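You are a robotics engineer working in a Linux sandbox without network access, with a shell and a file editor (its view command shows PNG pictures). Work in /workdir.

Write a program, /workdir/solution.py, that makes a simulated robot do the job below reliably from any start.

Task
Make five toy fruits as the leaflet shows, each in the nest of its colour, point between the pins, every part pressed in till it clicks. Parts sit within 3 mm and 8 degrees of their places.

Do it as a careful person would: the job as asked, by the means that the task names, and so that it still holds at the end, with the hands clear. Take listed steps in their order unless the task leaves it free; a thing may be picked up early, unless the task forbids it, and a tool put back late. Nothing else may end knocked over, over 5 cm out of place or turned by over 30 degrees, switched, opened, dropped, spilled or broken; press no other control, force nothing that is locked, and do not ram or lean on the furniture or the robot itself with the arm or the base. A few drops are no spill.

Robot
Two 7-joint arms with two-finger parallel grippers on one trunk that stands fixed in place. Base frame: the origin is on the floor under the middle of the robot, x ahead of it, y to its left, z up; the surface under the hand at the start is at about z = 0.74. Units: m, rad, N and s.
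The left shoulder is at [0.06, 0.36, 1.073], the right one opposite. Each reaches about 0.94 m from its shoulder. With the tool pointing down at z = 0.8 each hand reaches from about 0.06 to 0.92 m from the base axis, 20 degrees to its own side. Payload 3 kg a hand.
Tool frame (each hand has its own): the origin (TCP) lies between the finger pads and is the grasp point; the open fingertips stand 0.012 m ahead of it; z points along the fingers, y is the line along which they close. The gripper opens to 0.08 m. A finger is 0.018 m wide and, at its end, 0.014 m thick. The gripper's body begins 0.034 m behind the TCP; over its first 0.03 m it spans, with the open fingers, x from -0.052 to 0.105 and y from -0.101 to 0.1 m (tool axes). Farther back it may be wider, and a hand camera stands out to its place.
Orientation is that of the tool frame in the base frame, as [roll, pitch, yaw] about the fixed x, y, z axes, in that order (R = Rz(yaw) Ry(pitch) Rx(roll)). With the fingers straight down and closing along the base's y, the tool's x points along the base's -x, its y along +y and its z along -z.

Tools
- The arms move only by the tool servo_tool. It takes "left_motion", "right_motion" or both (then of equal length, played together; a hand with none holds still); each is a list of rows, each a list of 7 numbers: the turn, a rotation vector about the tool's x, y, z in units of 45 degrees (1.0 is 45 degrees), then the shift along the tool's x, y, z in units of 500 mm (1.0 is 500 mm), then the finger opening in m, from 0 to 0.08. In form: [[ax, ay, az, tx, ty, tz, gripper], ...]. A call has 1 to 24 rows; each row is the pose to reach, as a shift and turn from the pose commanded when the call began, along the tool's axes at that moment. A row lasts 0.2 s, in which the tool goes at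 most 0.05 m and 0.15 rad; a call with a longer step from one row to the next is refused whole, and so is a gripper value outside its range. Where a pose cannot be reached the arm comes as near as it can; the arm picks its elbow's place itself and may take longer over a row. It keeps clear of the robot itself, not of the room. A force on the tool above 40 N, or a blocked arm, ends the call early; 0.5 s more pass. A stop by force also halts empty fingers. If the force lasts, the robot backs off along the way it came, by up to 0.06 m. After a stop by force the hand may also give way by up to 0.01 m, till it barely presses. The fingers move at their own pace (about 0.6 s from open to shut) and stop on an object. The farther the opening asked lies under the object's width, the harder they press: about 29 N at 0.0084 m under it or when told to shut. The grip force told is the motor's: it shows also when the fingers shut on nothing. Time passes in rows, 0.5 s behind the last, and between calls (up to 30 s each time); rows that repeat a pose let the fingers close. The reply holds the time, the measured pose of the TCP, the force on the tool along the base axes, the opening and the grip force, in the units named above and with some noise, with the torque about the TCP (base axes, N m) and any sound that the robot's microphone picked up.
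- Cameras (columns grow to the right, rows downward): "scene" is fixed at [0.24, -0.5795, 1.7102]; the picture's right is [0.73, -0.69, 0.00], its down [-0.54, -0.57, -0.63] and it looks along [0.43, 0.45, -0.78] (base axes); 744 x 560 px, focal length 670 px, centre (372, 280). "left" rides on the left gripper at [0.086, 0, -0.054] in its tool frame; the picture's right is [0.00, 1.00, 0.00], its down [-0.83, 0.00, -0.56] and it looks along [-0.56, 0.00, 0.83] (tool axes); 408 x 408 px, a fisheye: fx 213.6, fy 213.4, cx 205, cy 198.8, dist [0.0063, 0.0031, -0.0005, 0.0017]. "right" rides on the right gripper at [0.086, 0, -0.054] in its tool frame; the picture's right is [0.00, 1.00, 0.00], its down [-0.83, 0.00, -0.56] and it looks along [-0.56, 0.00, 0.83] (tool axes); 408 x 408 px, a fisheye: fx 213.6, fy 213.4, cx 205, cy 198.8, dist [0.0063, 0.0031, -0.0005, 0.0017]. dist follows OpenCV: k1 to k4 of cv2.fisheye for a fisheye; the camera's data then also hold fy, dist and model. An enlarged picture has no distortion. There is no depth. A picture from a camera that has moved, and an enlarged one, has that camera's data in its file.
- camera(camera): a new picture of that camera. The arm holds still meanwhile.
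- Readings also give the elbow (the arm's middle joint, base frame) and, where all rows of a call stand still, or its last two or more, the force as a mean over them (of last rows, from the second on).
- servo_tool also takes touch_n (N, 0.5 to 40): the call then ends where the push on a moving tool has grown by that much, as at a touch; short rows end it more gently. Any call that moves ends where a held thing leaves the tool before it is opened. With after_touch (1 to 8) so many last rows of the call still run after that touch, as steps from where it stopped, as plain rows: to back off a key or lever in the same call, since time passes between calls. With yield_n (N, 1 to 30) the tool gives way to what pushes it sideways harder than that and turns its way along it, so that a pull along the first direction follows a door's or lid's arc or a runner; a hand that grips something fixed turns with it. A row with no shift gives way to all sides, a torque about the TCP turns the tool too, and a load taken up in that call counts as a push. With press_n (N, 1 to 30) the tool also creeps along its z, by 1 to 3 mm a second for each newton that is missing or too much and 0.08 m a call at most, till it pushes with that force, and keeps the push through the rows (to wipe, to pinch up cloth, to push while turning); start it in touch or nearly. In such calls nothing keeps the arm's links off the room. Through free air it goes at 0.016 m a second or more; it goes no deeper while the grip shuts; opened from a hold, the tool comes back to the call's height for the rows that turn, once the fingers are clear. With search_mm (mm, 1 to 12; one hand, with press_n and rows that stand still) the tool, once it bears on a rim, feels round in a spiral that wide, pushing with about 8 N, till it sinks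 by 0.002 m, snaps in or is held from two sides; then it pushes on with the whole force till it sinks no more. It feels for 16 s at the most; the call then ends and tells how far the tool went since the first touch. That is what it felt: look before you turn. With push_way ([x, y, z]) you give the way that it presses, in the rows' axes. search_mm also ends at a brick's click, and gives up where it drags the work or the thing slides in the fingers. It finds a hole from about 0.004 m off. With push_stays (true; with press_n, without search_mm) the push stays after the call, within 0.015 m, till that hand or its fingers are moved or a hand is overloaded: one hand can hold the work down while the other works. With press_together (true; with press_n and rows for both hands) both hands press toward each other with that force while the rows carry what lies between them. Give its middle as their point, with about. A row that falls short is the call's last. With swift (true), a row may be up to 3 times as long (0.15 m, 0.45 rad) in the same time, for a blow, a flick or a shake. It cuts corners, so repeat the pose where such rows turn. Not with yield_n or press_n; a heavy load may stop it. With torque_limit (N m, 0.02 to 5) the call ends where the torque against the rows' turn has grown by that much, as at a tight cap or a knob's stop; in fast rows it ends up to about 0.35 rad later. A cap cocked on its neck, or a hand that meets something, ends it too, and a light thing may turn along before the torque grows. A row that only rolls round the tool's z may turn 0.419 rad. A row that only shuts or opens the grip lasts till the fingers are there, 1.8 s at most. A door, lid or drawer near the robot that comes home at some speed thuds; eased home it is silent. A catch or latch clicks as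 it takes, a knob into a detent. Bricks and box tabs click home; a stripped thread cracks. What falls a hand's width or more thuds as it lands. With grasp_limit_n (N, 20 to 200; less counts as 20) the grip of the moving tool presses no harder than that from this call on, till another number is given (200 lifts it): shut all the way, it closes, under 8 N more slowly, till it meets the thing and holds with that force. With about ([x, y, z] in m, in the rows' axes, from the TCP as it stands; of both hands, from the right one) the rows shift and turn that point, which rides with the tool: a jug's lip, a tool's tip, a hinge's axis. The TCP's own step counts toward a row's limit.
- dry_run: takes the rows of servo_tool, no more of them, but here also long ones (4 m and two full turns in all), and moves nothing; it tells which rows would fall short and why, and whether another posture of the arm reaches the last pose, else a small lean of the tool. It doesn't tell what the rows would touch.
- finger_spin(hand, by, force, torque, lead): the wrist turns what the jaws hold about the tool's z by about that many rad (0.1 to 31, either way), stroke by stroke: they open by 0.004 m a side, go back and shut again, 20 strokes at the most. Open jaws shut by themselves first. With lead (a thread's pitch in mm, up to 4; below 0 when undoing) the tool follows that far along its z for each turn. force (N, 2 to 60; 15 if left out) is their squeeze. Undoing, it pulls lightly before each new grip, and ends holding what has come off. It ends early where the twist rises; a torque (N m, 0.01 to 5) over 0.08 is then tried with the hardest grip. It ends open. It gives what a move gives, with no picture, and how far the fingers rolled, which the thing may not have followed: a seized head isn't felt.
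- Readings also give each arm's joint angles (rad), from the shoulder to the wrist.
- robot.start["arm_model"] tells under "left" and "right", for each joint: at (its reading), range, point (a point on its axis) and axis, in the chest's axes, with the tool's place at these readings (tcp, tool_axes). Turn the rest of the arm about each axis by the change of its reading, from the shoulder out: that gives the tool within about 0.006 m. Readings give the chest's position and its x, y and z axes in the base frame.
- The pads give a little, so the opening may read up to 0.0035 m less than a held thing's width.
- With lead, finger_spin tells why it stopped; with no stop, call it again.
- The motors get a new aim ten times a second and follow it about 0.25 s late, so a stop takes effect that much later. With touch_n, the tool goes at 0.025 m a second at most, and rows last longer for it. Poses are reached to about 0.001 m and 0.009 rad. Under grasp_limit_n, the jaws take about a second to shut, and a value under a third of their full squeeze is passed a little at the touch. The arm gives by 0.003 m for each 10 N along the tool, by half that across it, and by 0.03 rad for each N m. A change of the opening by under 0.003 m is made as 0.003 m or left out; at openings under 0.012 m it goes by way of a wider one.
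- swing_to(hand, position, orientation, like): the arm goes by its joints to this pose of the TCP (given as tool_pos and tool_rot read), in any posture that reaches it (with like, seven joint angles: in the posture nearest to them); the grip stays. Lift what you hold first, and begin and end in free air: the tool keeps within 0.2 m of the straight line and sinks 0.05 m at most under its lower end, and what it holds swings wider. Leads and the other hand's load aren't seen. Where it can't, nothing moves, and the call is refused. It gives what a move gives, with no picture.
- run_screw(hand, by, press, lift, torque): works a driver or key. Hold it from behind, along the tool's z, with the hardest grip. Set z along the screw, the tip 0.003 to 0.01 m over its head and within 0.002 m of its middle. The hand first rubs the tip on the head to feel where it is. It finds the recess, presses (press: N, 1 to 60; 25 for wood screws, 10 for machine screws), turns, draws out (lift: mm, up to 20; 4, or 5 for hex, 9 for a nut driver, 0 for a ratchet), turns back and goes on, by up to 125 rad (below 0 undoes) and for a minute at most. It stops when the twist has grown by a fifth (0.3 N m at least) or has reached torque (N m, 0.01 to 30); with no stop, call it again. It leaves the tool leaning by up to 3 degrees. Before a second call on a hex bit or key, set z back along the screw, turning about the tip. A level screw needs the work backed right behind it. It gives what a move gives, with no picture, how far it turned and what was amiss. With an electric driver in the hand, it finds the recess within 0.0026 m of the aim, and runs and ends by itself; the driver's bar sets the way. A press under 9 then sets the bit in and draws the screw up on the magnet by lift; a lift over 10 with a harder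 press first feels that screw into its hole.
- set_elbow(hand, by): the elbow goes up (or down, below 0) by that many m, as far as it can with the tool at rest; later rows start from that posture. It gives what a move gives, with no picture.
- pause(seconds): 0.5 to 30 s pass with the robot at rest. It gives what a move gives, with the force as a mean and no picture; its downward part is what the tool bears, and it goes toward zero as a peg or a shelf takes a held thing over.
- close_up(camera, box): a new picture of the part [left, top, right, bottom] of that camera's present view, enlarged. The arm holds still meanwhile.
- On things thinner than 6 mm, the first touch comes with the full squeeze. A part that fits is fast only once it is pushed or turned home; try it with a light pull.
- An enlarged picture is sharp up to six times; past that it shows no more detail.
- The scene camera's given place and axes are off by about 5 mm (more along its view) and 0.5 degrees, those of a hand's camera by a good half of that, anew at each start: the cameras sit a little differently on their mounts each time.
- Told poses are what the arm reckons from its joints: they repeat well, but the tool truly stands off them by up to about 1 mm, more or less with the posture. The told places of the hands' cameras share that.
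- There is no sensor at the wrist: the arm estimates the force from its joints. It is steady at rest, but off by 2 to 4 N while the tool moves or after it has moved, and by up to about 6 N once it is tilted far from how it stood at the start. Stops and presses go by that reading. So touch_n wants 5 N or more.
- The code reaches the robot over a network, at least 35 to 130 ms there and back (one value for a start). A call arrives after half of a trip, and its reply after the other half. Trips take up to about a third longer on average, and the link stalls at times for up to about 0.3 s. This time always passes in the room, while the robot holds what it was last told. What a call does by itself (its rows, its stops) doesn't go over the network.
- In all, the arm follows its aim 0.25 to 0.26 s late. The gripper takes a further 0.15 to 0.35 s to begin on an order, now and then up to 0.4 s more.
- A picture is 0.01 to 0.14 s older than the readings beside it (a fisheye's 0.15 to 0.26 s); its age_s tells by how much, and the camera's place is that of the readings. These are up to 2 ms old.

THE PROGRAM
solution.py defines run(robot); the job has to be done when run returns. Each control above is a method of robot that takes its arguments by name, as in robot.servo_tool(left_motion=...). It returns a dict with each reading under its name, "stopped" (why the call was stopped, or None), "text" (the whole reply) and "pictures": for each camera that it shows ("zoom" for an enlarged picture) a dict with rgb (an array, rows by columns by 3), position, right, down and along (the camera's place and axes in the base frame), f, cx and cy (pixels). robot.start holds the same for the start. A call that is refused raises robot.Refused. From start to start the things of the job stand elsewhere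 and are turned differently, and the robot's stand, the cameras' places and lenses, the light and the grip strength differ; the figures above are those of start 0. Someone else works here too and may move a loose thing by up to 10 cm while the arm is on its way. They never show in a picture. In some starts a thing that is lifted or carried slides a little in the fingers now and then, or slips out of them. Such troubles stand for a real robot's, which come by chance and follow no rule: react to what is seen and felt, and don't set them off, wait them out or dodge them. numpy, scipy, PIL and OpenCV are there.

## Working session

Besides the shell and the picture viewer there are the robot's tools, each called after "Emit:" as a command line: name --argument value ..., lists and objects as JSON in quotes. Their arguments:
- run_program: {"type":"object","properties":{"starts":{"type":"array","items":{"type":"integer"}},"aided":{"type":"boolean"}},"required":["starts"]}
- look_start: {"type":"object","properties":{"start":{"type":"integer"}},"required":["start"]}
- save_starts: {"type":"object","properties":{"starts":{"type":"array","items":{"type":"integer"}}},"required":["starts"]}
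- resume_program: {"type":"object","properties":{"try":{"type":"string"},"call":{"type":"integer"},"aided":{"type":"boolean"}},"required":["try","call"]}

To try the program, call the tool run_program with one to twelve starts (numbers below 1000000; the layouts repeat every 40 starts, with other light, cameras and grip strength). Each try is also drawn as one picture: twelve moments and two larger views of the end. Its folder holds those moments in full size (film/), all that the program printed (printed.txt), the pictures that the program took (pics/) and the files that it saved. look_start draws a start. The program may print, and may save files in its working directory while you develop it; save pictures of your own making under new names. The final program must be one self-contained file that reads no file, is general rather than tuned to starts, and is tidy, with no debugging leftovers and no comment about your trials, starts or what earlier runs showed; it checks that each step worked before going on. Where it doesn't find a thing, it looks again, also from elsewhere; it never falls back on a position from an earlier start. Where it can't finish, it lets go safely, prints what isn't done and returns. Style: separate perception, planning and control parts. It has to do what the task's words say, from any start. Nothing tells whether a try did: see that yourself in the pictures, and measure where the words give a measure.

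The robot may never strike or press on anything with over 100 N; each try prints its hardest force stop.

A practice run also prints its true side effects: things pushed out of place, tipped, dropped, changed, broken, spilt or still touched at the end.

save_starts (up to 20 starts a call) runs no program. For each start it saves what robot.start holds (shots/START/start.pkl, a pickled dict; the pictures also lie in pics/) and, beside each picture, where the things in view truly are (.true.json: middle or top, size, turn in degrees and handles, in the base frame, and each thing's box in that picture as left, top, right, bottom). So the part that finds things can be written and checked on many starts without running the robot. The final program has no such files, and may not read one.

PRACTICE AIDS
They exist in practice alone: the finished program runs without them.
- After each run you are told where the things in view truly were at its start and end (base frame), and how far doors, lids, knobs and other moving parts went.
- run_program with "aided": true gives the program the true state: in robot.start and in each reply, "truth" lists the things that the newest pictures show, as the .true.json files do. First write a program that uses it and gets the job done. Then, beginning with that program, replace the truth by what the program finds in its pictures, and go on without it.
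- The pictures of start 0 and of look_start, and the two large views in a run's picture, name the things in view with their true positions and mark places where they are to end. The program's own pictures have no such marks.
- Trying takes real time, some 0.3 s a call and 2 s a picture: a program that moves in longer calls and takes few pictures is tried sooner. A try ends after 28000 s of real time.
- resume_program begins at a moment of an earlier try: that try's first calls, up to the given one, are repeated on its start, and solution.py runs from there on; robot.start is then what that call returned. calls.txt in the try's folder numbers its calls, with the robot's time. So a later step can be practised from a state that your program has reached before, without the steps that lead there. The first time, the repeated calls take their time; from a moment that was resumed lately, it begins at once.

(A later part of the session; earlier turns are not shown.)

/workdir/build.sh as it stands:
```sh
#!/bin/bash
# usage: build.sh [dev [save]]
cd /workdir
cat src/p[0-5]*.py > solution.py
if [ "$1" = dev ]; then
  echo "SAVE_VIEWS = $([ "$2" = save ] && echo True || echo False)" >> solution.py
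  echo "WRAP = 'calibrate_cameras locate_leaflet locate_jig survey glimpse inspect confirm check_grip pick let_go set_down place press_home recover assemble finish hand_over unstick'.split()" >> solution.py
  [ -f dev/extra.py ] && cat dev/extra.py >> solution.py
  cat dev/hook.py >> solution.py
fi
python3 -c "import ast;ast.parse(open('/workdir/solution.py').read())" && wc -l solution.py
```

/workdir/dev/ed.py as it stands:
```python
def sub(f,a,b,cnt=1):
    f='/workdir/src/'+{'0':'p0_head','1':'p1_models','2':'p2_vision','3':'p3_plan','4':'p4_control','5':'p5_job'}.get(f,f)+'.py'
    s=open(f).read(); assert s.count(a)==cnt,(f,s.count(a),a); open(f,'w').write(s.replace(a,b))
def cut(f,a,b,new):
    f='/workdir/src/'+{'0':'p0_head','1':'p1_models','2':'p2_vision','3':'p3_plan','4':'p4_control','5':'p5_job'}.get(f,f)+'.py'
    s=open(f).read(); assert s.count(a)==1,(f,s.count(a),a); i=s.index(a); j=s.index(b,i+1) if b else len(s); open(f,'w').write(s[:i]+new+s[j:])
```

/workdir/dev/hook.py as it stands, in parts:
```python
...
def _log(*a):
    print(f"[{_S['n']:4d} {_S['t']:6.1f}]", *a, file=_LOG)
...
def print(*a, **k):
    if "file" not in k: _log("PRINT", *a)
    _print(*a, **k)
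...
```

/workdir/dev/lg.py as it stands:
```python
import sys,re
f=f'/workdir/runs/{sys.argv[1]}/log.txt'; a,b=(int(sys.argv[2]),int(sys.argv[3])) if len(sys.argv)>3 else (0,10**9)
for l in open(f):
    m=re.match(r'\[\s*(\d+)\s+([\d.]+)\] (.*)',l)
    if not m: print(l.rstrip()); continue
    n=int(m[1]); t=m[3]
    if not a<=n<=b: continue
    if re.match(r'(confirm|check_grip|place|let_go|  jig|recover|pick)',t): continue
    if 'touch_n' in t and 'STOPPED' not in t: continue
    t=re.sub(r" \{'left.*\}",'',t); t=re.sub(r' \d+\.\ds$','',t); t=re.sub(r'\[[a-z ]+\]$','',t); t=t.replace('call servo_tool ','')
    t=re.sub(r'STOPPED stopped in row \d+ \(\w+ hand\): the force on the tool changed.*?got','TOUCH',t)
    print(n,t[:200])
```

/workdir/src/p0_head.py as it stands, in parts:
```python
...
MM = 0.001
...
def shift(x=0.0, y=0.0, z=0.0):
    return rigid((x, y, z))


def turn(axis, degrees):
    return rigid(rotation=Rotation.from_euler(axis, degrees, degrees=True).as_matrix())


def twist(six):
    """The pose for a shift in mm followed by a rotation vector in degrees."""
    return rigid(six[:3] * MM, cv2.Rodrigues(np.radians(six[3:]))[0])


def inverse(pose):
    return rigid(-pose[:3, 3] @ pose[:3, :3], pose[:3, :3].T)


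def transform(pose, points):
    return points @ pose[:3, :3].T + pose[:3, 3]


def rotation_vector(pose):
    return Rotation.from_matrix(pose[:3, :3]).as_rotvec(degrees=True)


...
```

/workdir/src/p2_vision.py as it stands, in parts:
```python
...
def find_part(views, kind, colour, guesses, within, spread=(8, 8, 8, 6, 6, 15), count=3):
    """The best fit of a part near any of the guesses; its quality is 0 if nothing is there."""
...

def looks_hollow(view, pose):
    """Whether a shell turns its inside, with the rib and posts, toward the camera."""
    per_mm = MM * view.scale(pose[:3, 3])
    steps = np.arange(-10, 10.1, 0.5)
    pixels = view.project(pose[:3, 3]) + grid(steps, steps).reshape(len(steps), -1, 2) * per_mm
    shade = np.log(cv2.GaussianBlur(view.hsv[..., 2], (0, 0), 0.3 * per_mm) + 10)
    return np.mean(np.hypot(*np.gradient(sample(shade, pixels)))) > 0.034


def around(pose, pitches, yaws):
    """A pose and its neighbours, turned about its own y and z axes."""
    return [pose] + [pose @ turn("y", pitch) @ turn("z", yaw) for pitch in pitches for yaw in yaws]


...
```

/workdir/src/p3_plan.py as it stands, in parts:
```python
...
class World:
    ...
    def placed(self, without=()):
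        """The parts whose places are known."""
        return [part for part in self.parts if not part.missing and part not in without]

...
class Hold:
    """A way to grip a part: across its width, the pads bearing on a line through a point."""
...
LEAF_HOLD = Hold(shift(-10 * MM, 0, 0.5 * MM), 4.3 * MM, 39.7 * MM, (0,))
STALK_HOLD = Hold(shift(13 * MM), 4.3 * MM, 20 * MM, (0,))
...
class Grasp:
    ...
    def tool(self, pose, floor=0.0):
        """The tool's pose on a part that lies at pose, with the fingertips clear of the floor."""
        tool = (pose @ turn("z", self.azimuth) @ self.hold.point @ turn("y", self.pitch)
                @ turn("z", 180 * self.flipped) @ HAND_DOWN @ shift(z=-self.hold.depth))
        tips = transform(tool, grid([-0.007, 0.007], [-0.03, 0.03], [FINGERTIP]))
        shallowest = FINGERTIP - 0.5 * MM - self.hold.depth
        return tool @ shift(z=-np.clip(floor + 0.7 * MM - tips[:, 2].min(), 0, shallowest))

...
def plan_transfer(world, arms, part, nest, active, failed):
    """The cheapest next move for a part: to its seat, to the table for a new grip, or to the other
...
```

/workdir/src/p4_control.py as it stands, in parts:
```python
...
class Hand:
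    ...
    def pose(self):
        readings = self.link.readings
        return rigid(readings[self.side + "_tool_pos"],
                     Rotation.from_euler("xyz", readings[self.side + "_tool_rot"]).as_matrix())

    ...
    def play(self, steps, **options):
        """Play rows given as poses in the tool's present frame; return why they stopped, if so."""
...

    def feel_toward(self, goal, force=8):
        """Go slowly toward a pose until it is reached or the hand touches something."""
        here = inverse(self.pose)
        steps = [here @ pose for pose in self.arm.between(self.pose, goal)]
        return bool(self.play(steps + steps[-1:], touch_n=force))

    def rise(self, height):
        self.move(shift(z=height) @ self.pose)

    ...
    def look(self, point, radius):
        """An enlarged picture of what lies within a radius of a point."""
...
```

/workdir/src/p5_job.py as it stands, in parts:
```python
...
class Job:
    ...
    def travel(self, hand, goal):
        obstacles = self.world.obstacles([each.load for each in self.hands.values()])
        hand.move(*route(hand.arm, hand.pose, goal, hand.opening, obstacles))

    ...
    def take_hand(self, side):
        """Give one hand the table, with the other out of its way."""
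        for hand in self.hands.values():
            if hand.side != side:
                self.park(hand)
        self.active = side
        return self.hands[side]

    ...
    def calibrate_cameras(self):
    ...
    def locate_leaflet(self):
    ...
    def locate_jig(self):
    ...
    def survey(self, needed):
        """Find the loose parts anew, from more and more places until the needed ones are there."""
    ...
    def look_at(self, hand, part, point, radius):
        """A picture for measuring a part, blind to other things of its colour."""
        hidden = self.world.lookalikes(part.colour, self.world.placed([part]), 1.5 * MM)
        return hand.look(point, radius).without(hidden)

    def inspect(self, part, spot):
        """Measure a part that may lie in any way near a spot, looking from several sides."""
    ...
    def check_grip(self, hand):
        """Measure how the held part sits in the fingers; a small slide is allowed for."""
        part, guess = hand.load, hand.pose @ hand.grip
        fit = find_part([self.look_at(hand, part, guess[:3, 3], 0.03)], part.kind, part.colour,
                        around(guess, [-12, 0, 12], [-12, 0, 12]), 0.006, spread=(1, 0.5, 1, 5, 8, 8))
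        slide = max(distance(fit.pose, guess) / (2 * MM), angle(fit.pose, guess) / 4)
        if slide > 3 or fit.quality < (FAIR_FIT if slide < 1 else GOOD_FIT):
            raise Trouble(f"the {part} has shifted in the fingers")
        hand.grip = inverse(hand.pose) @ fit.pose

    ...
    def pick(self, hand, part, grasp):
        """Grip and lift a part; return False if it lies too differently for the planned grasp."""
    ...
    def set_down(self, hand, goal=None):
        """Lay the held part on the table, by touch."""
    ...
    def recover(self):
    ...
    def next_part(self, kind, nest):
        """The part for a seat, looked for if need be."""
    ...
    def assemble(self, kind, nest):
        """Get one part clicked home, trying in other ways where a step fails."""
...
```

Emit:
run_program --starts '[2,3]' --aided true

```text
start 2: the program ran to its end; ended at 927 s after 649 calls; force stops 3, the hardest at 40 N; side effects: none; picture: runs/020_start2/film.png
truly, at the start (base frame, m): orange back shell middle [0.733, 0.192, 0.752], turned -66.0 degrees; dark leaf sprig middle [0.766, 0.026, 0.758], turned -80.0 degrees; orange face shell middle [0.644, -0.43, 0.768], turned -115.0 degrees; yellow back shell middle [0.852, 0.123, 0.752], turned -106.0 degrees; dark leaf sprig middle [0.772, -0.034, 0.758], turned -91.0 degrees; yellow face shell middle [0.705, -0.462, 0.768], turned -60.0 degrees; red back shell middle [0.736, 0.132, 0.752], turned -21.0 degrees; dark leaf sprig middle [0.779, -0.097, 0.758], turned -82.0 degrees; red face shell middle [0.58, -0.421, 0.768], turned -85.0 degrees; purple back shell middle [0.841, 0.187, 0.752], turned 69.0 degrees; dark leaf sprig middle [0.786, -0.159, 0.758], turned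 -76.0 degrees; purple face shell middle [0.586, -0.489, 0.768], turned -145.0 degrees; green back shell middle [0.791, 0.155, 0.752], turned -151.0 degrees; dark leaf sprig middle [0.792, -0.219, 0.758], turned -87.0 degrees; green face shell middle [0.651, -0.493, 0.768], turned -80.0 degrees; sprig rest middle [0.779, -0.097, 0.748], turned -84.0 degrees
truly, at the end (base frame, m): orange back shell middle [0.678, -0.01, 0.762], turned -90.0 degrees; dark leaf sprig middle [0.655, -0.01, 0.771], turned -90.0 degrees; orange face shell middle [0.678, -0.01, 0.78], turned -90.0 degrees; yellow back shell middle [0.678, -0.072, 0.762], turned -91.0 degrees; dark leaf sprig middle [0.655, -0.072, 0.771], turned -89.0 degrees; yellow face shell middle [0.678, -0.072, 0.78], turned -91.0 degrees; red back shell middle [0.678, -0.134, 0.762], turned -90.0 degrees; dark leaf sprig middle [0.655, -0.134, 0.771], turned -89.0 degrees; red face shell middle [0.678, -0.134, 0.78], turned -90.0 degrees; purple back shell middle [0.678, -0.196, 0.762], turned -90.0 degrees; dark leaf sprig middle [0.655, -0.196, 0.771], turned -89.0 degrees; purple face shell middle [0.678, -0.196, 0.78], turned -88.0 degrees; green back shell middle [0.678, -0.258, 0.762], turned -90.0 degrees; dark leaf sprig middle [0.655, -0.257, 0.771], turned -94.0 degrees; green face shell middle [0.678, -0.258, 0.78], turned -90.0 degrees; peg board middle [0.637, -0.458, 0.756], turned -95.0 degrees
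purple fruit: the sprig has shifted in the fingers
purple fruit: the fingers missed the sprig
purple fruit: the sprig has shifted in the fingers
yellow fruit: the yellow face shell has shifted in the fingers
All five fruits are made.
calls 649 time 926.5

start 3: the program ran to its end; ended at 710 s after 508 calls; force stops 0; side effects: none; picture: runs/020_start3/film.png
truly, at the start (base frame, m): orange back shell middle [0.657, 0.139, 0.752], turned -70.0 degrees; dark leaf sprig middle [0.778, -0.061, 0.758], turned -87.0 degrees; orange face shell middle [0.831, -0.408, 0.768], turned -97.0 degrees; yellow back shell middle [0.771, 0.064, 0.752], turned -110.0 degrees; dark leaf sprig middle [0.777, -0.122, 0.758], turned -98.0 degrees; yellow face shell middle [0.899, -0.42, 0.768], turned -42.0 degrees; red back shell middle [0.656, 0.079, 0.752], turned -25.0 degrees; dark leaf sprig middle [0.775, -0.185, 0.758], turned -89.0 degrees; red face shell middle [0.768, -0.418, 0.768], turned -67.0 degrees; purple back shell middle [0.765, 0.128, 0.752], turned 65.0 degrees; dark leaf sprig middle [0.774, -0.248, 0.758], turned -83.0 degrees; purple face shell middle [0.794, -0.481, 0.768], turned -127.0 degrees; green back shell middle [0.712, 0.099, 0.752], turned -155.0 degrees; dark leaf sprig middle [0.772, -0.308, 0.758], turned -94.0 degrees; green face shell middle [0.857, -0.466, 0.768], turned -62.0 degrees; sprig rest middle [0.775, -0.185, 0.748], turned -91.0 degrees
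truly, at the end (base frame, m): orange back shell middle [0.678, -0.06, 0.762], turned -94.0 degrees; dark leaf sprig middle [0.655, -0.059, 0.771], turned -92.0 degrees; orange face shell middle [0.678, -0.06, 0.78], turned -95.0 degrees; yellow back shell middle [0.678, -0.122, 0.762], turned -90.0 degrees; dark leaf sprig middle [0.655, -0.122, 0.771], turned -90.0 degrees; yellow face shell middle [0.678, -0.122, 0.78], turned -90.0 degrees; dark leaf sprig middle [0.655, -0.184, 0.771], turned -90.0 degrees; red face shell middle [0.678, -0.184, 0.78], turned -90.0 degrees; purple back shell middle [0.678, -0.246, 0.762], turned -90.0 degrees; dark leaf sprig middle [0.655, -0.246, 0.771], turned -92.0 degrees; purple face shell middle [0.678, -0.246, 0.78], turned -90.0 degrees; green back shell middle [0.678, -0.308, 0.762], turned -89.0 degrees; dark leaf sprig middle [0.655, -0.308, 0.771], turned -89.0 degrees; green face shell middle [0.678, -0.308, 0.78], turned -88.0 degrees; blender jug middle [0.615, 0.7, 0.776], turned -90.0 degrees
All five fruits are made.
calls 508 time 709.8
```

```bash
cd /workdir && grep -n "PRINT\|STOPPED" runs/020_start2/log.txt | grep -v "as much as" | cut -c1-260; echo; grep "slide" runs/020_start3/log.txt | cut -c1-100; grep -c . runs/020_start3/log.txt; grep "inspect\|glimpse" runs/020_start[23]/log.txt | cut -c1-100
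```

```text
157:[ 274  384.3]    call servo_tool {'touch_n': 6} STOPPED stopped in row 3 (left hand): the force on the tool passed its limit at 40 N (the readings are from after the stop); the commanded pose is now the measured one [] [0.1, -0.3, 3.6] [0.5302, 0.0158, 0.7
222:[ 389  540.5] PRINT purple fruit: the sprig has shifted in the fingers
225:[ 391  546.5]    call servo_tool {'touch_n': 6} STOPPED stopped in row 2 (right hand): the force on the tool passed its limit at 40 N (the readings are from after the stop); the commanded pose is now the measured one [] [-0.9, 0.1, 1.3] [0.4805, 0.0165, 0.
233:[ 400  558.2]    call servo_tool {'touch_n': 8} STOPPED stopped in row 2 (right hand): the force on the tool passed its limit at 40 N (the readings are from after the stop); the commanded pose is now the measured one [] [-0.5, -1.7, 5.1] [0.4783, 0.0179, 0
234:[ 401  560.2] PRINT purple fruit: the fingers missed the sprig
249:[ 423  593.1] PRINT purple fruit: the sprig has shifted in the fingers
299:[ 516  727.0] PRINT yellow fruit: the yellow face shell has shifted in the fingers
377:[ 648  922.7] PRINT All five fruits are made.

[  74   67.0]   slide d[ 0.4  0.3 -0.3] r[1.5 1.7 4.6] 0.0329
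[ 101  109.1]   slide d[-0.1  0.1  0.5] r[ 0.  -0.5 -0.5] 0.0386
[ 139  158.2]   slide d[ 0.2 -0.1 -1.4] r[-0.2 -0.4  0.4] 0.033
[ 168  201.1]   slide d[ 0.5  0.6 -0.7] r[ 0.2 -0.4 -0.4] 0.0329
[ 192  243.0]   slide d[ 0.5 -0.  -0.5] r[-0.  -0.3 -0.1] 0.0329
[ 238  325.8]   slide d[ 0.2 -0.1 -0.3] r[-0.5 -0.7 -0. ] 0.0329
[ 261  361.5]   slide d[-1.1  0.3 -0.8] r[-2.2  0.7 -0. ] 0.0328
[ 286  399.1]   slide d[-0.5  0.2  0.7] r[-0.3  0.4 -1.2] 0.0386
[ 319  442.1]   slide d[-0.5  0.2  0. ] r[0.4 0.  0.1] 0.0386
[ 355  488.0]   slide d[-0.7  0.1  0.5] r[ 0.  -0.6 -0.5] 0.0386
[ 386  529.0]   slide d[-0.3 -0.3  0.1] r[-0.2 -0.6 -0.2] 0.0386
[ 420  574.6]   slide d[-0.2 -0.8  0.3] r[-0.8 -0.1 -0.2] 0.0326
[ 452  623.2]   slide d[0.7 0.7 0.2] r[-0.4 -1.3  0. ] 0.033
[ 477  658.8]   slide d[ 0.3 -0.1  0.1] r[-0.8 -0.9 -0. ] 0.033
[ 498  691.2]   slide d[ 0.7 -0.3 -0. ] r[-1.4 -0.2 -0.7] 0.033
297
runs/020_start2/log.txt:[  24   30.2] glimpse   
runs/020_start2/log.txt:[  46   32.7] glimpse   
runs/020_start2/log.txt:[  59   46.1] inspect purple back shell 
runs/020_start3/log.txt:[  24   29.4] glimpse   
runs/020_start3/log.txt:[  46   31.6] glimpse   
```

```bash
cd /workdir && cat > dev/ov.py <<'E'
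import sys,cv2,numpy as np
# ov.py run:n,n,n run:n ... -> /tmp/m.png
ims=[]
for a in sys.argv[1:]:
    r,ns=a.split(':')
    for n in ns.split(','):
        i=cv2.imread(f'/workdir/runs/{r}/ov{int(n):04d}.jpg')
        if i is None: i=cv2.imread(f'/workdir/runs/{r}/s{int(n):04d}.jpg')
        if i is not None: ims.append(i)
cols=min(len(ims),4 if len(ims)<=8 else 6); s=380 if cols<=4 else 290
ims=[cv2.resize(i,(s,s),interpolation=cv2.INTER_AREA) for i in ims]; ims+=[ims[0]*0]*(-len(ims)%cols)
cv2.imwrite('/tmp/m.png',np.vstack([np.hstack(ims[k:k+cols]) for k in range(0,len(ims),cols)]))
E
python3 dev/lg.py 020_start2 378 430; python3 dev/ov.py 020_start3:74,139 020_start2:389,395,397,423,516,65
```

```text
386   grip d[-9.6 -0.2  4.8] r[   0.1 -180.     0. ] 0.0386
389   find1 sprig leaf q0.89 (683.1,-198.0,824.3) h-9.1 l13.3 ERR [-0.5  0.   0.3] yaw -1.1 
389 PRINT purple fruit: the sprig has shifted in the fingers
389 set_down right
391    {'touch_n': 6} STOPPED stopped in row 2 (right hand): the force on the tool passed its limit at 40 N (the readings are from after the stop); the commanded pose is now the measured one [] [-0.9, 0.1
395   find1 sprig leaf q0.97 (489.6,15.8,742.7) h-8.4 l5.1 ERR [ 0.  -0.2  0.6] yaw -0.4 
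395 PLAN sprig at (489.6,15.8,742.7) h-8.4 l5.1: right LEAF_HOLD az0 p0  -> seat cost 2
397   find1 sprig leaf q0.96 (489.9,15.9,742.6) h-8.5 l5.4 ERR [0.3 0.  0.5] yaw -0.5 
400    {'touch_n': 8} STOPPED stopped in row 2 (right hand): the force on the tool passed its limit at 40 N (the readings are from after the stop); the commanded pose is now the measured one [] [-0.5, -1.
401 PRINT purple fruit: the fingers missed the sprig
402 PLAN sprig at (489.9,15.9,742.6) h-8.5 l5.4: right LEAF_HOLD az0 p10  -> seat cost 35
405   find1 sprig leaf q0.93 (491.6,29.1,742.8) h-67.4 l5.2 ERR [-0.7 -0.4  0.7] yaw -0.4 
405 PLAN sprig at (491.6,29.1,742.8) h-67.4 l5.2: right LEAF_HOLD az0 p0 F -> seat cost 39
408   find1 sprig leaf q0.88 (492.0,28.5,743.1) h-67.3 l6.0 ERR [-0.2 -0.9  1. ] yaw -0.3 
419   grip d[10.3  0.3 11.2] r[179.9  -0.2  -0.4] 0.009
423   find1 sprig leaf q0.87 (688.6,-188.9,816.6) h-33.6 l2.9 ERR [ 0.1 -0.5 -0.4] yaw 3.4 
423 PRINT purple fruit: the sprig has shifted in the fingers
423 set_down right
429   find1 sprig leaf q0.90 (493.4,23.4,741.6) h-37.3 l4.9 ERR [-0.1 -0.2 -0.4] yaw -0.3 
429 PLAN sprig at (493.4,23.4,741.6) h-37.3 l4.9: right LEAF_HOLD az0 p5  -> seat cost 4[ WARN:0@0.018] global loadsave.cpp:275 findDecoder imread_('/workdir/runs/020_start2/ov0065.jpg'): can't open/read file: check file path/integrity
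[ WARN:0@0.018] global loadsave.cpp:275 findDecoder imread_('/workdir/runs/020_start2/s0065.jpg'): can't open/read file: check file path/integrity
```

View /tmp/m.png

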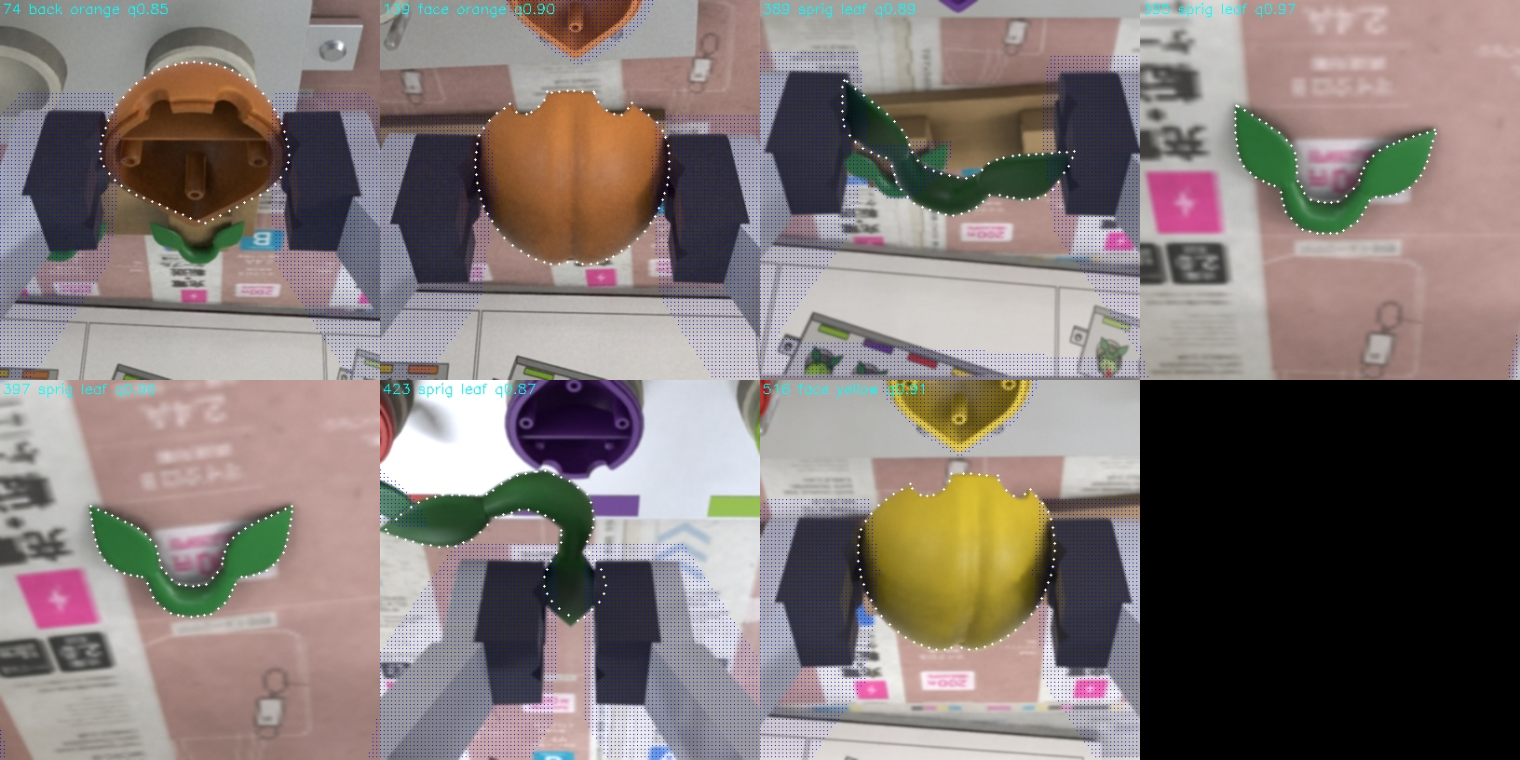

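```bash
cd /workdir && grep "touch_n" runs/020_start[23]/log.txt | grep STOPPED | sed 's/stopped in//; s/the force on the tool//; s/(the readings.*one//; s/was asked.*got//' | cut -c10-220; sed -n '398,402p;410,421p' runs/020_start2/calls.txt | cut -c1-200; awk -F'[][]' '$2+0>=409 && $2+0<=420' runs/020_start2/log.txt | cut -c1-200
```

```text
start2/log.txt:[ 225  306.2]    call servo_tool {'touch_n': 6} STOPPED  row 3 (left hand):  changed by as much as  [] [0.2, -1.2, 2.2] [0.5306, 0.0143, 0.7612] 0.0331
start2/log.txt:[ 274  384.3]    call servo_tool {'touch_n': 6} STOPPED  row 3 (left hand):  passed its limit at 40 N  [] [0.1, -0.3, 3.6] [0.5302, 0.0158, 0.7624] 0.0328
start2/log.txt:[ 391  546.5]    call servo_tool {'touch_n': 6} STOPPED  row 2 (right hand):  passed its limit at 40 N  [] [-0.9, 0.1, 1.3] [0.4805, 0.0165, 0.7523] 0.0371
start2/log.txt:[ 400  558.2]    call servo_tool {'touch_n': 8} STOPPED  row 2 (right hand):  passed its limit at 40 N  [] [-0.5, -1.7, 5.1] [0.4783, 0.0179, 0.753] 0.0433
start2/log.txt:[ 518  732.7]    call servo_tool {'touch_n': 6} STOPPED  row 3 (right hand):  changed by as much as  [] [-0.3, -1.7, 1.9] [0.4909, 0.0168, 0.754] 0.0324
start3/log.txt:[ 219  295.6]    call servo_tool {'touch_n': 6} STOPPED  row 3 (left hand):  changed by as much as  [] [-2.9, -0.6, -0.8] [0.5302, 0.0156, 0.7628] 0.0329
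398 555.1 s servo_tool
399 556.3 s servo_tool
400 558.2 s servo_tool
401 560.2 s servo_tool
402 561.6 s servo_tool
410 575.7 s servo_tool
411 576.9 s servo_tool
412 578.1 s servo_tool
413 580.0 s servo_tool
414 581.2 s servo_tool
415 582.4 s servo_tool
416 583.6 s servo_tool
417 585.4 s servo_tool
418 586.8 s servo_tool
419 588.0 s servo_tool
420 591.9 s servo_tool
421 593.1 s servo_tool
[ 413  580.0]    call servo_tool {'touch_n': 8}  [] [-0.1, -0.8, 3.7] [0.4876, 0.0387, 0.7532] 0.0433
[ 419  588.0]   grip d[10.3  0.3 11.2] r[179.9  -0.2  -0.4] 0.009
[ 419  588.0] place right purple
```

```bash
cd /workdir/dev && python3 - <<'E'
exec(open('ed.py').read())
cut('4','    def feel_toward(','    def rise(','''    def feel_toward(self, goal, force=7):
        """Go ever more slowly toward a pose until it is reached; return whether the hand touched."""
        step = inverse(self.pose) @ goal
        way = np.r_[step[:3, 3] / MM, rotation_vector(step)]
        shares = 1 - np.linspace(1, 0, 21)[1:] ** 2.2
        return bool(self.play([twist(share * way) for share in shares], touch_n=force))

''')
cut('5','        part, guess = hand.load, hand.pose @ hand.grip','        slide = ','''        part, guess = hand.load, hand.pose @ hand.grip
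        fit = find_held(self.look_at(hand, part, guess[:3, 3], 0.03), part.kind, part.colour, guess)
''')
sub('2','''def looks_hollow(''','''def find_held(view, kind, colour, guess):
    """The fit of a part in the fingers, taken as not having turned unless that fits clearly worse."""
    steady = find_part([view], kind, colour, [guess], 0.004, (1, 0.5, 1, 0.1, 0.1, 0.1))
    turned = find_part([view], kind, colour, around(guess, [-12, 0, 12], [-12, 0, 12]), 0.006,
                       (1, 0.5, 1, 5, 8, 8))
    return turned if turned.quality > steady.quality + 0.07 else steady


def looks_hollow(''')
E
cat > x_init.py <<'E'

def init(robot):
    job = Job(robot); w = job.world
    job.calibrate_cameras(); job.locate_leaflet(); job.locate_jig(); job.survey(w.parts)
    w.holders = [(p.kind, p.pose) for p in w.placed()]
    return job, w
def attempt(job, f, *a):
    try: return f(*a)
    except Trouble as t:
        print('trouble', t); job.recover()
def refind(job, part):
    if part.stray and not part.missing: job.inspect(part, part.pose[:3, 3])
    if part.missing: job.survey([part])
E
cat x_init.py > extra.py; cat >> extra.py <<'E'
def run(robot):
    job, w = init(robot)
    nest = w.nests[0]
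    job.assemble('back', nest)
    part = job.next_part('sprig', nest)
    plan = plan_transfer(w, job.arms, part, nest, job.active, [])
    hand = job.take_hand(plan.grasp.side)
    job.pick(hand, part, plan.grasp); job.set_down(hand)
    global H1, H2, H3
    H1 = Hold(shift(2 * MM, 0, 0.5 * MM), 4.3 * MM, 39 * MM, (0,))
    H2 = Hold(shift(-3 * MM, 0, 0.5 * MM), 4.3 * MM, 39.7 * MM, (0,))
    def cycle(hold, pitch):
        if job.pick(hand, part, Grasp(hand.side, hold, 0, pitch, False)):
            job.travel(hand, shift(0.02, 0, 0.02) @ hand.pose)
            job.check_grip(hand); job.set_down(hand)
    for name, hold, pitch in [('leaf', LEAF_HOLD, 5), ('H1', H1, 5), ('H2', H2, 5), ('stalk', STALK_HOLD, 5)]:
        for k in range(3):
            _log('TEST', name)
            attempt(job, cycle, hold, pitch); refind(job, part)
    _log('TEST handover')
    part.pose = part.pose @ turn('x', 180)
    g = Grasp(hand.side, LEAF_HOLD, 0, 180, False)
    if g.tool(part.pose)[0, 0] > 0: g = Grasp(hand.side, LEAF_HOLD, 0, 180, True)
    true_confirm = Job.confirm
    Job.confirm = lambda s, h, p: True
    true_check = Job.check_grip
    Job.check_grip = lambda s, h: h.look(transform(h.pose, np.zeros(3)), 0.05) and None
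    job.pick(hand, part, g)
    attempt(job, job.hand_over, hand, g)
    Job.confirm = true_confirm; Job.check_grip = true_check
    job.inspect(part, part.pose[:3, 3])
E
cd .. && ./build.sh dev save
```

```text
1682 solution.py
```

Emit:
run_program --starts '[1]' --aided true

```text
start 1: the program ran to its end; ended at 528 s after 396 calls; force stops 0; side effects: none; picture: runs/021_start1/film.png
truly, at the start (base frame, m): orange back shell middle [0.621, 0.127, 0.752], turned -55.0 degrees; dark leaf sprig middle [0.763, -0.05, 0.758], turned -80.0 degrees; orange face shell middle [0.778, -0.445, 0.768], turned -122.0 degrees; yellow back shell middle [0.751, 0.082, 0.752], turned -95.0 degrees; dark leaf sprig middle [0.769, -0.111, 0.758], turned -91.0 degrees; yellow face shell middle [0.834, -0.484, 0.768], turned -67.0 degrees; red back shell middle [0.636, 0.069, 0.752], turned -10.0 degrees; dark leaf sprig middle [0.776, -0.173, 0.758], turned -82.0 degrees; red face shell middle [0.716, -0.428, 0.768], turned -92.0 degrees; purple back shell middle [0.728, 0.143, 0.752], turned 80.0 degrees; dark leaf sprig middle [0.782, -0.236, 0.758], turned -76.0 degrees; purple face shell middle [0.713, -0.496, 0.768], turned -152.0 degrees; green back shell middle [0.685, 0.102, 0.752], turned -140.0 degrees; dark leaf sprig middle [0.788, -0.296, 0.758], turned -87.0 degrees; green face shell middle [0.777, -0.508, 0.768], turned -87.0 degrees; sprig rest middle [0.776, -0.173, 0.748], turned -84.0 degrees
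truly, at the end (base frame, m): orange back shell middle [0.678, -0.06, 0.762], turned -91.0 degrees; dark leaf sprig middle [0.427, -0.028, 0.742], turned -73.0 degrees; orange face shell middle [0.778, -0.445, 0.768], turned -122.0 degrees; yellow back shell middle [0.751, 0.082, 0.752], turned -95.0 degrees; dark leaf sprig middle [0.769, -0.111, 0.758], turned -91.0 degrees; yellow face shell middle [0.834, -0.484, 0.768], turned -67.0 degrees; red back shell middle [0.636, 0.069, 0.752], turned -10.0 degrees; dark leaf sprig middle [0.776, -0.173, 0.758], turned -82.0 degrees; red face shell middle [0.716, -0.428, 0.768], turned -92.0 degrees; purple back shell middle [0.728, 0.143, 0.752], turned 80.0 degrees; dark leaf sprig middle [0.782, -0.236, 0.758], turned -76.0 degrees; purple face shell middle [0.713, -0.496, 0.768], turned -152.0 degrees; green back shell middle [0.685, 0.102, 0.752], turned -140.0 degrees; dark leaf sprig middle [0.788, -0.296, 0.758], turned -87.0 degrees; green face shell middle [0.777, -0.508, 0.768], turned -87.0 degrees; small steel tray middle [0.681, 0.104, 0.747], turned 10.0 degrees
orange fruit: the right arm stopped in row 4 (right hand): the held thing left the tool; the commanded pose is now the measured one
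While recovering: the orange back shell slipped out of the fingers
trouble the fingers missed the sprig
trouble the right arm fell short
trouble the fingers missed the sprig
trouble the fingers missed the sprig
Traceback (most recent call last):
  File "solution.py", line 1678, in run
    _run(robot)
    ~~~~^^^^^^^
  File "solution.py", line 1577, in run
    job.pick(hand, part, g)
    ~~~~~~~~^^^^^^^^^^^^^^^
  File "solution.py", line 1667, in g
    r = f(self, *a, **k)
  File "solution.py", line 1352, in pick
    hand.take(part, part.pose)
    ~~~~~~~~~^^^^^^^^^^^^^^^^^
  File "solution.py", line 1096, in take
    raise Trouble(f"the fingers missed the {part}")
<run_path>.Trouble: the fingers missed the sprig

calls 396 time 527.6
```

```bash
cd /workdir && python3 dev/lg.py 021_start1 60 400 | grep -v "find1.*q0.[89]\|^[0-9]* set_down" | cut -c1-170 | head -120
```

```text
68 assemble back orange
68 PLAN orange back shell at (621.8,127.8,759.0) h34.1 l0.8: right DEEP_HOLD az0 p0  -> seat cost 0
81   grip d[ 0.1 -0.1  6.8] r[  -0.  -179.9   -0.2] 0.0331
84   slide d[ 0.6  0.2 -0.3] r[ 0. -0.  0.] 0.0331
85    {} STOPPED stopped in row 4 (right hand): the held thing left the tool; the commanded pose is now the measured one [] [-1.1, 0.6, -2.4] [0.6742, -0.0615, 0.8082] 0.
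85 PRINT orange fruit: the right arm stopped in row 4 (right hand): the held thing left the tool; the commanded pose is now the measured one
86 PRINT While recovering: the orange back shell slipped out of the fingers
87 survey [Part(kind='back', colour='orange', pose=array([[ 1.  ,  0.01, -0.  ,  0.53],
       [-0.01,  1.  ,  0.  , -0.03],
       [ 0.  , -0.  ,  1.  ,  0.79],
       [ 0.  ,  0.  ,  0.  ,  1.  ]]), missing=True, stray=np.False_, pressed=False, seated=False)]
87 glimpse   
96   find1 back red q0.63 (638.8,67.9,757.9) h-104.7 l2.7 ERR [ 1.9 -4.5  5.8] yaw 175.3 
98   find1 back orange q0.55 (675.8,-57.3,768.2) h-88.4 l23.9 ERR [ 4.9 -1.9  4.3] yaw -86.4 
100   find1 back yellow q0.53 (749.5,78.0,765.4) h-172.9 l14.8 ERR [-5.1 -4.4 14. ] yaw -167.9 
109   find1 back purple q0.76 (733.4,140.1,761.3) h173.4 l5.0 ERR [ 1.9 -2.5  9.5] yaw 3.4 
109 glimpse   
119   find1 back orange q0.51 (679.0,-69.7,758.7) h-92.3 l12.5 ERR [  7.9 -14.3  -5.7] yaw -90.3 
121 inspect orange back shell 
128   find3 back orange q0.78 (671.8,-59.7,772.0) h-2.6 l28.7 ERR [ 3.9 -0.8  6.3] yaw -0.6 
128 PLAN orange back shell at (671.8,-59.7,772.0) h-2.6 l28.7: right DEEP_HOLD az0 p-10  -> seat cost 21
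144   grip d[ 0.3 -0.1  6.1] r[  -0.1 -170.1    0.3] 0.0331
147   slide d[ 2.4  0.1 -1.5] r[-0.  0. -0.] 0.0331
152    {'press_n': 14}  [] [-3.0, -1.3, 13.8] [0.674, -0.0608, 0.7761] 0.0331
153    {'press_n': 21}  [] [-4.2, -2.4, 20.9] [0.6741, -0.0605, 0.7745] 0.0331
158 press_home orange back shell 
164    {'press_n': 16}  ['heard: snap'] [-8.4, -1.0, 16.7] [0.6757, -0.0605, 0.7835] 0.0184
166 PLAN sprig at (766.3,-50.6,757.4) h9.2 l6.0: right LEAF_HOLD az0 p0  -> seat cost 3
169   find1 sprig leaf q1.00 (764.7,-50.9,758.3) h9.4 l5.7 ERR [ 1.1 -1.   0.3] yaw -0.6 
179   grip d[-9.9 -0.2  5. ] r[   0.  -179.8    0.1] 0.0385
181    {'touch_n': 6} TOUCH [] [-0.7, 1.5, -0.8] [0.5214, -0.0345, 0.7528] 0.0385
185 TEST leaf
191    {'touch_n': 7} TOUCH [] [-2.2, 0.7, 0.5] [0.5193, -0.0353, 0.7528] 0.0436
193   grip d[-10.3   0.7  10.1] r[  0.4 174.8  -0.2] 0.0385
195   slide d[-0.1 -0.6  0.5] r[-0. -0.  0.] 0.0385
197    {'touch_n': 6} TOUCH [] [-1.2, 1.9, 0.6] [0.5219, -0.0345, 0.7534] 0.0385
201 TEST leaf
208    {'touch_n': 7} TOUCH [] [-0.8, 1.9, 1.5] [0.521, -0.0341, 0.7529] 0.0436
209 PRINT trouble the fingers missed the sprig
210 TEST leaf
213   find1 sprig leaf q0.00 (531.4,-34.5,742.7) h0.1 l5.1 ERR [-61.2 -26.5   0.6] yaw 121.1 
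213 inspect sprig 
222 survey [Part(kind='sprig', colour='leaf', pose=array([[ 1.  , -0.  , -0.09,  0.53],
       [ 0.  ,  1.  , -0.  , -0.03],
       [ 0.09,  0.  ,  1.  ,  0.74],
       [ 0.  ,  0.  ,  0.  ,  1.  ]]), missing=True, stray=False, pressed=False, seated=False)]
222 glimpse   
231   find1 back red q0.63 (639.3,70.1,757.2) h-100.9 l7.6 ERR [ 2.6 -2.4  4.8] yaw 179.1 
234   find1 back yellow q0.64 (755.5,90.4,756.2) h-9.7 l9.1 ERR [8.1 7.8 4. ] yaw -4.7 
235   find1 back green q0.79 (684.5,99.7,764.2) h-54.9 l5.5 ERR [ 1.6 -5.3 12.4] yaw -4.9 
241   find1 sprig leaf q0.76 (593.0,-7.4,741.7) h-122.5 l5.1 ERR [ 1.3  1.1 -0.3] yaw -1.5 
243   find1 back purple q0.76 (734.1,141.9,761.4) h172.5 l4.2 ERR [ 2.5 -0.6  9.5] yaw 2.5 
243 glimpse   
255 TEST H1
271   grip d[ 1.6 -0.3  9.4] r[  0.1 174.7   0.4] 0.0367
273   find1 sprig leaf q0.67 (613.3,-8.6,799.5) h-122.0 l5.5 ERR [ 1.6 -0.1  0.4] yaw 0.0 
273   slide d[0.2 0.3 0.3] r[ 1.8  0.9 -0.8] 0.0367
278    {'touch_n': 6} TOUCH [] [-2.0, -0.3, 1.2] [0.5332, -0.0338, 0.7542] 0.0367
282 TEST H1
294   grip d[ 2.5 -0.4  9.8] r[  0.5 175.   -0.1] 0.0364
296   slide d[0.1 0.5 0.1] r[ 0.  0. -0.] 0.0364
298    {'touch_n': 6} TOUCH [] [1.3, 2.1, 1.1] [0.534, -0.0346, 0.7534] 0.0364
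302 TEST H1
311 PRINT trouble the right arm fell short
313 TEST H2
321    {'touch_n': 7} TOUCH [] [-0.7, 3.2, 1.3] [0.5276, -0.0365, 0.753] 0.0432
323   grip d[-2.9  0.3 10.2] r[ -0.4 174.8   0.2] 0.0374
325   find1 sprig leaf q0.56 (550.4,-36.3,796.8) h1.5 l5.6 ERR [ 0.8 -0.3 -0.3] yaw 1.5 
325   slide d[-1.  -0.9  0.1] r[-0.2 -0.1 -2.4] 0.0374
327    {'touch_n': 6} TOUCH [] [-1.0, 2.6, 0.6] [0.5299, -0.0342, 0.7538] 0.0374
331 TEST H2
336    {'touch_n': 7} TOUCH [] [0.3, 2.6, 1.3] [0.5268, -0.0352, 0.7529] 0.0436
338   grip d[-2.9 -0.1  9.9] r[  0.2 175.    0.2] 0.0378
340   find1 sprig leaf q0.79 (549.3,-35.1,797.8) h-0.3 l5.7 ERR [ 0.7 -0.1  0.7] yaw 0.7 
340   slide d[-0.5 -0.1  0.1] r[-0.3 -0.2 -1.6] 0.0378
342    {'touch_n': 6} TOUCH [] [-0.1, -0.2, -0.7] [0.5294, -0.034, 0.7535] 0.0378
346 TEST H2
353    {'touch_n': 7} TOUCH [] [-1.1, 0.3, -0.1] [0.5282, -0.0341, 0.7532] 0.0428
355   grip d[-3.   0.2 10.3] r[ -0.2 174.9  -0.3] 0.0378
357   slide d[-0.4 -0.1  0.7] r[-0. -0.  0.] 0.0378
359    {'touch_n': 6} TOUCH [] [-0.5, 1.6, -0.1] [0.5288, -0.035, 0.7537] 0.0378
363 TEST stalk
374 PRINT trouble the fingers missed the sprig
376 TEST stalk
379 TEST stalk
386    {'touch_n': 7} TOUCH [] [-1.0, 1.6, 0.6] [0.5268, -0.0338, 0.753] 0.0238
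387 PRINT trouble the fingers missed the sprig
388 TEST handover
395    {'touch_n': 7} TOUCH [] [-2.0, 2.5, -0.8] [0.5022, -0.0324, 0.7538] 0.0432
396 Traceback (most recent call last):
  File "solution.py", line 1678, in run
    _run(robot)
    ~~~~^^^^^^^
  File "solution.py", line 1577, in run
    job.pick(hand, part, g)
    ~~~~~~~~^^^^^^^^^^^^^^^
  File "solution.py", line 1667, in g
    r = f(self, *a, **k)
  File "solution.py", line 1352, in pick
    hand.take(part, part.pose)
    ~~~~~~~~~^^^^^^^^^^^^^^^^^
  File "solution.py", line 1096, in take
    raise Trouble(f"the fingers missed the {part}")
<run_path>.Trouble: the fingers missed the sprig

396 END cpu 47.540010372
```

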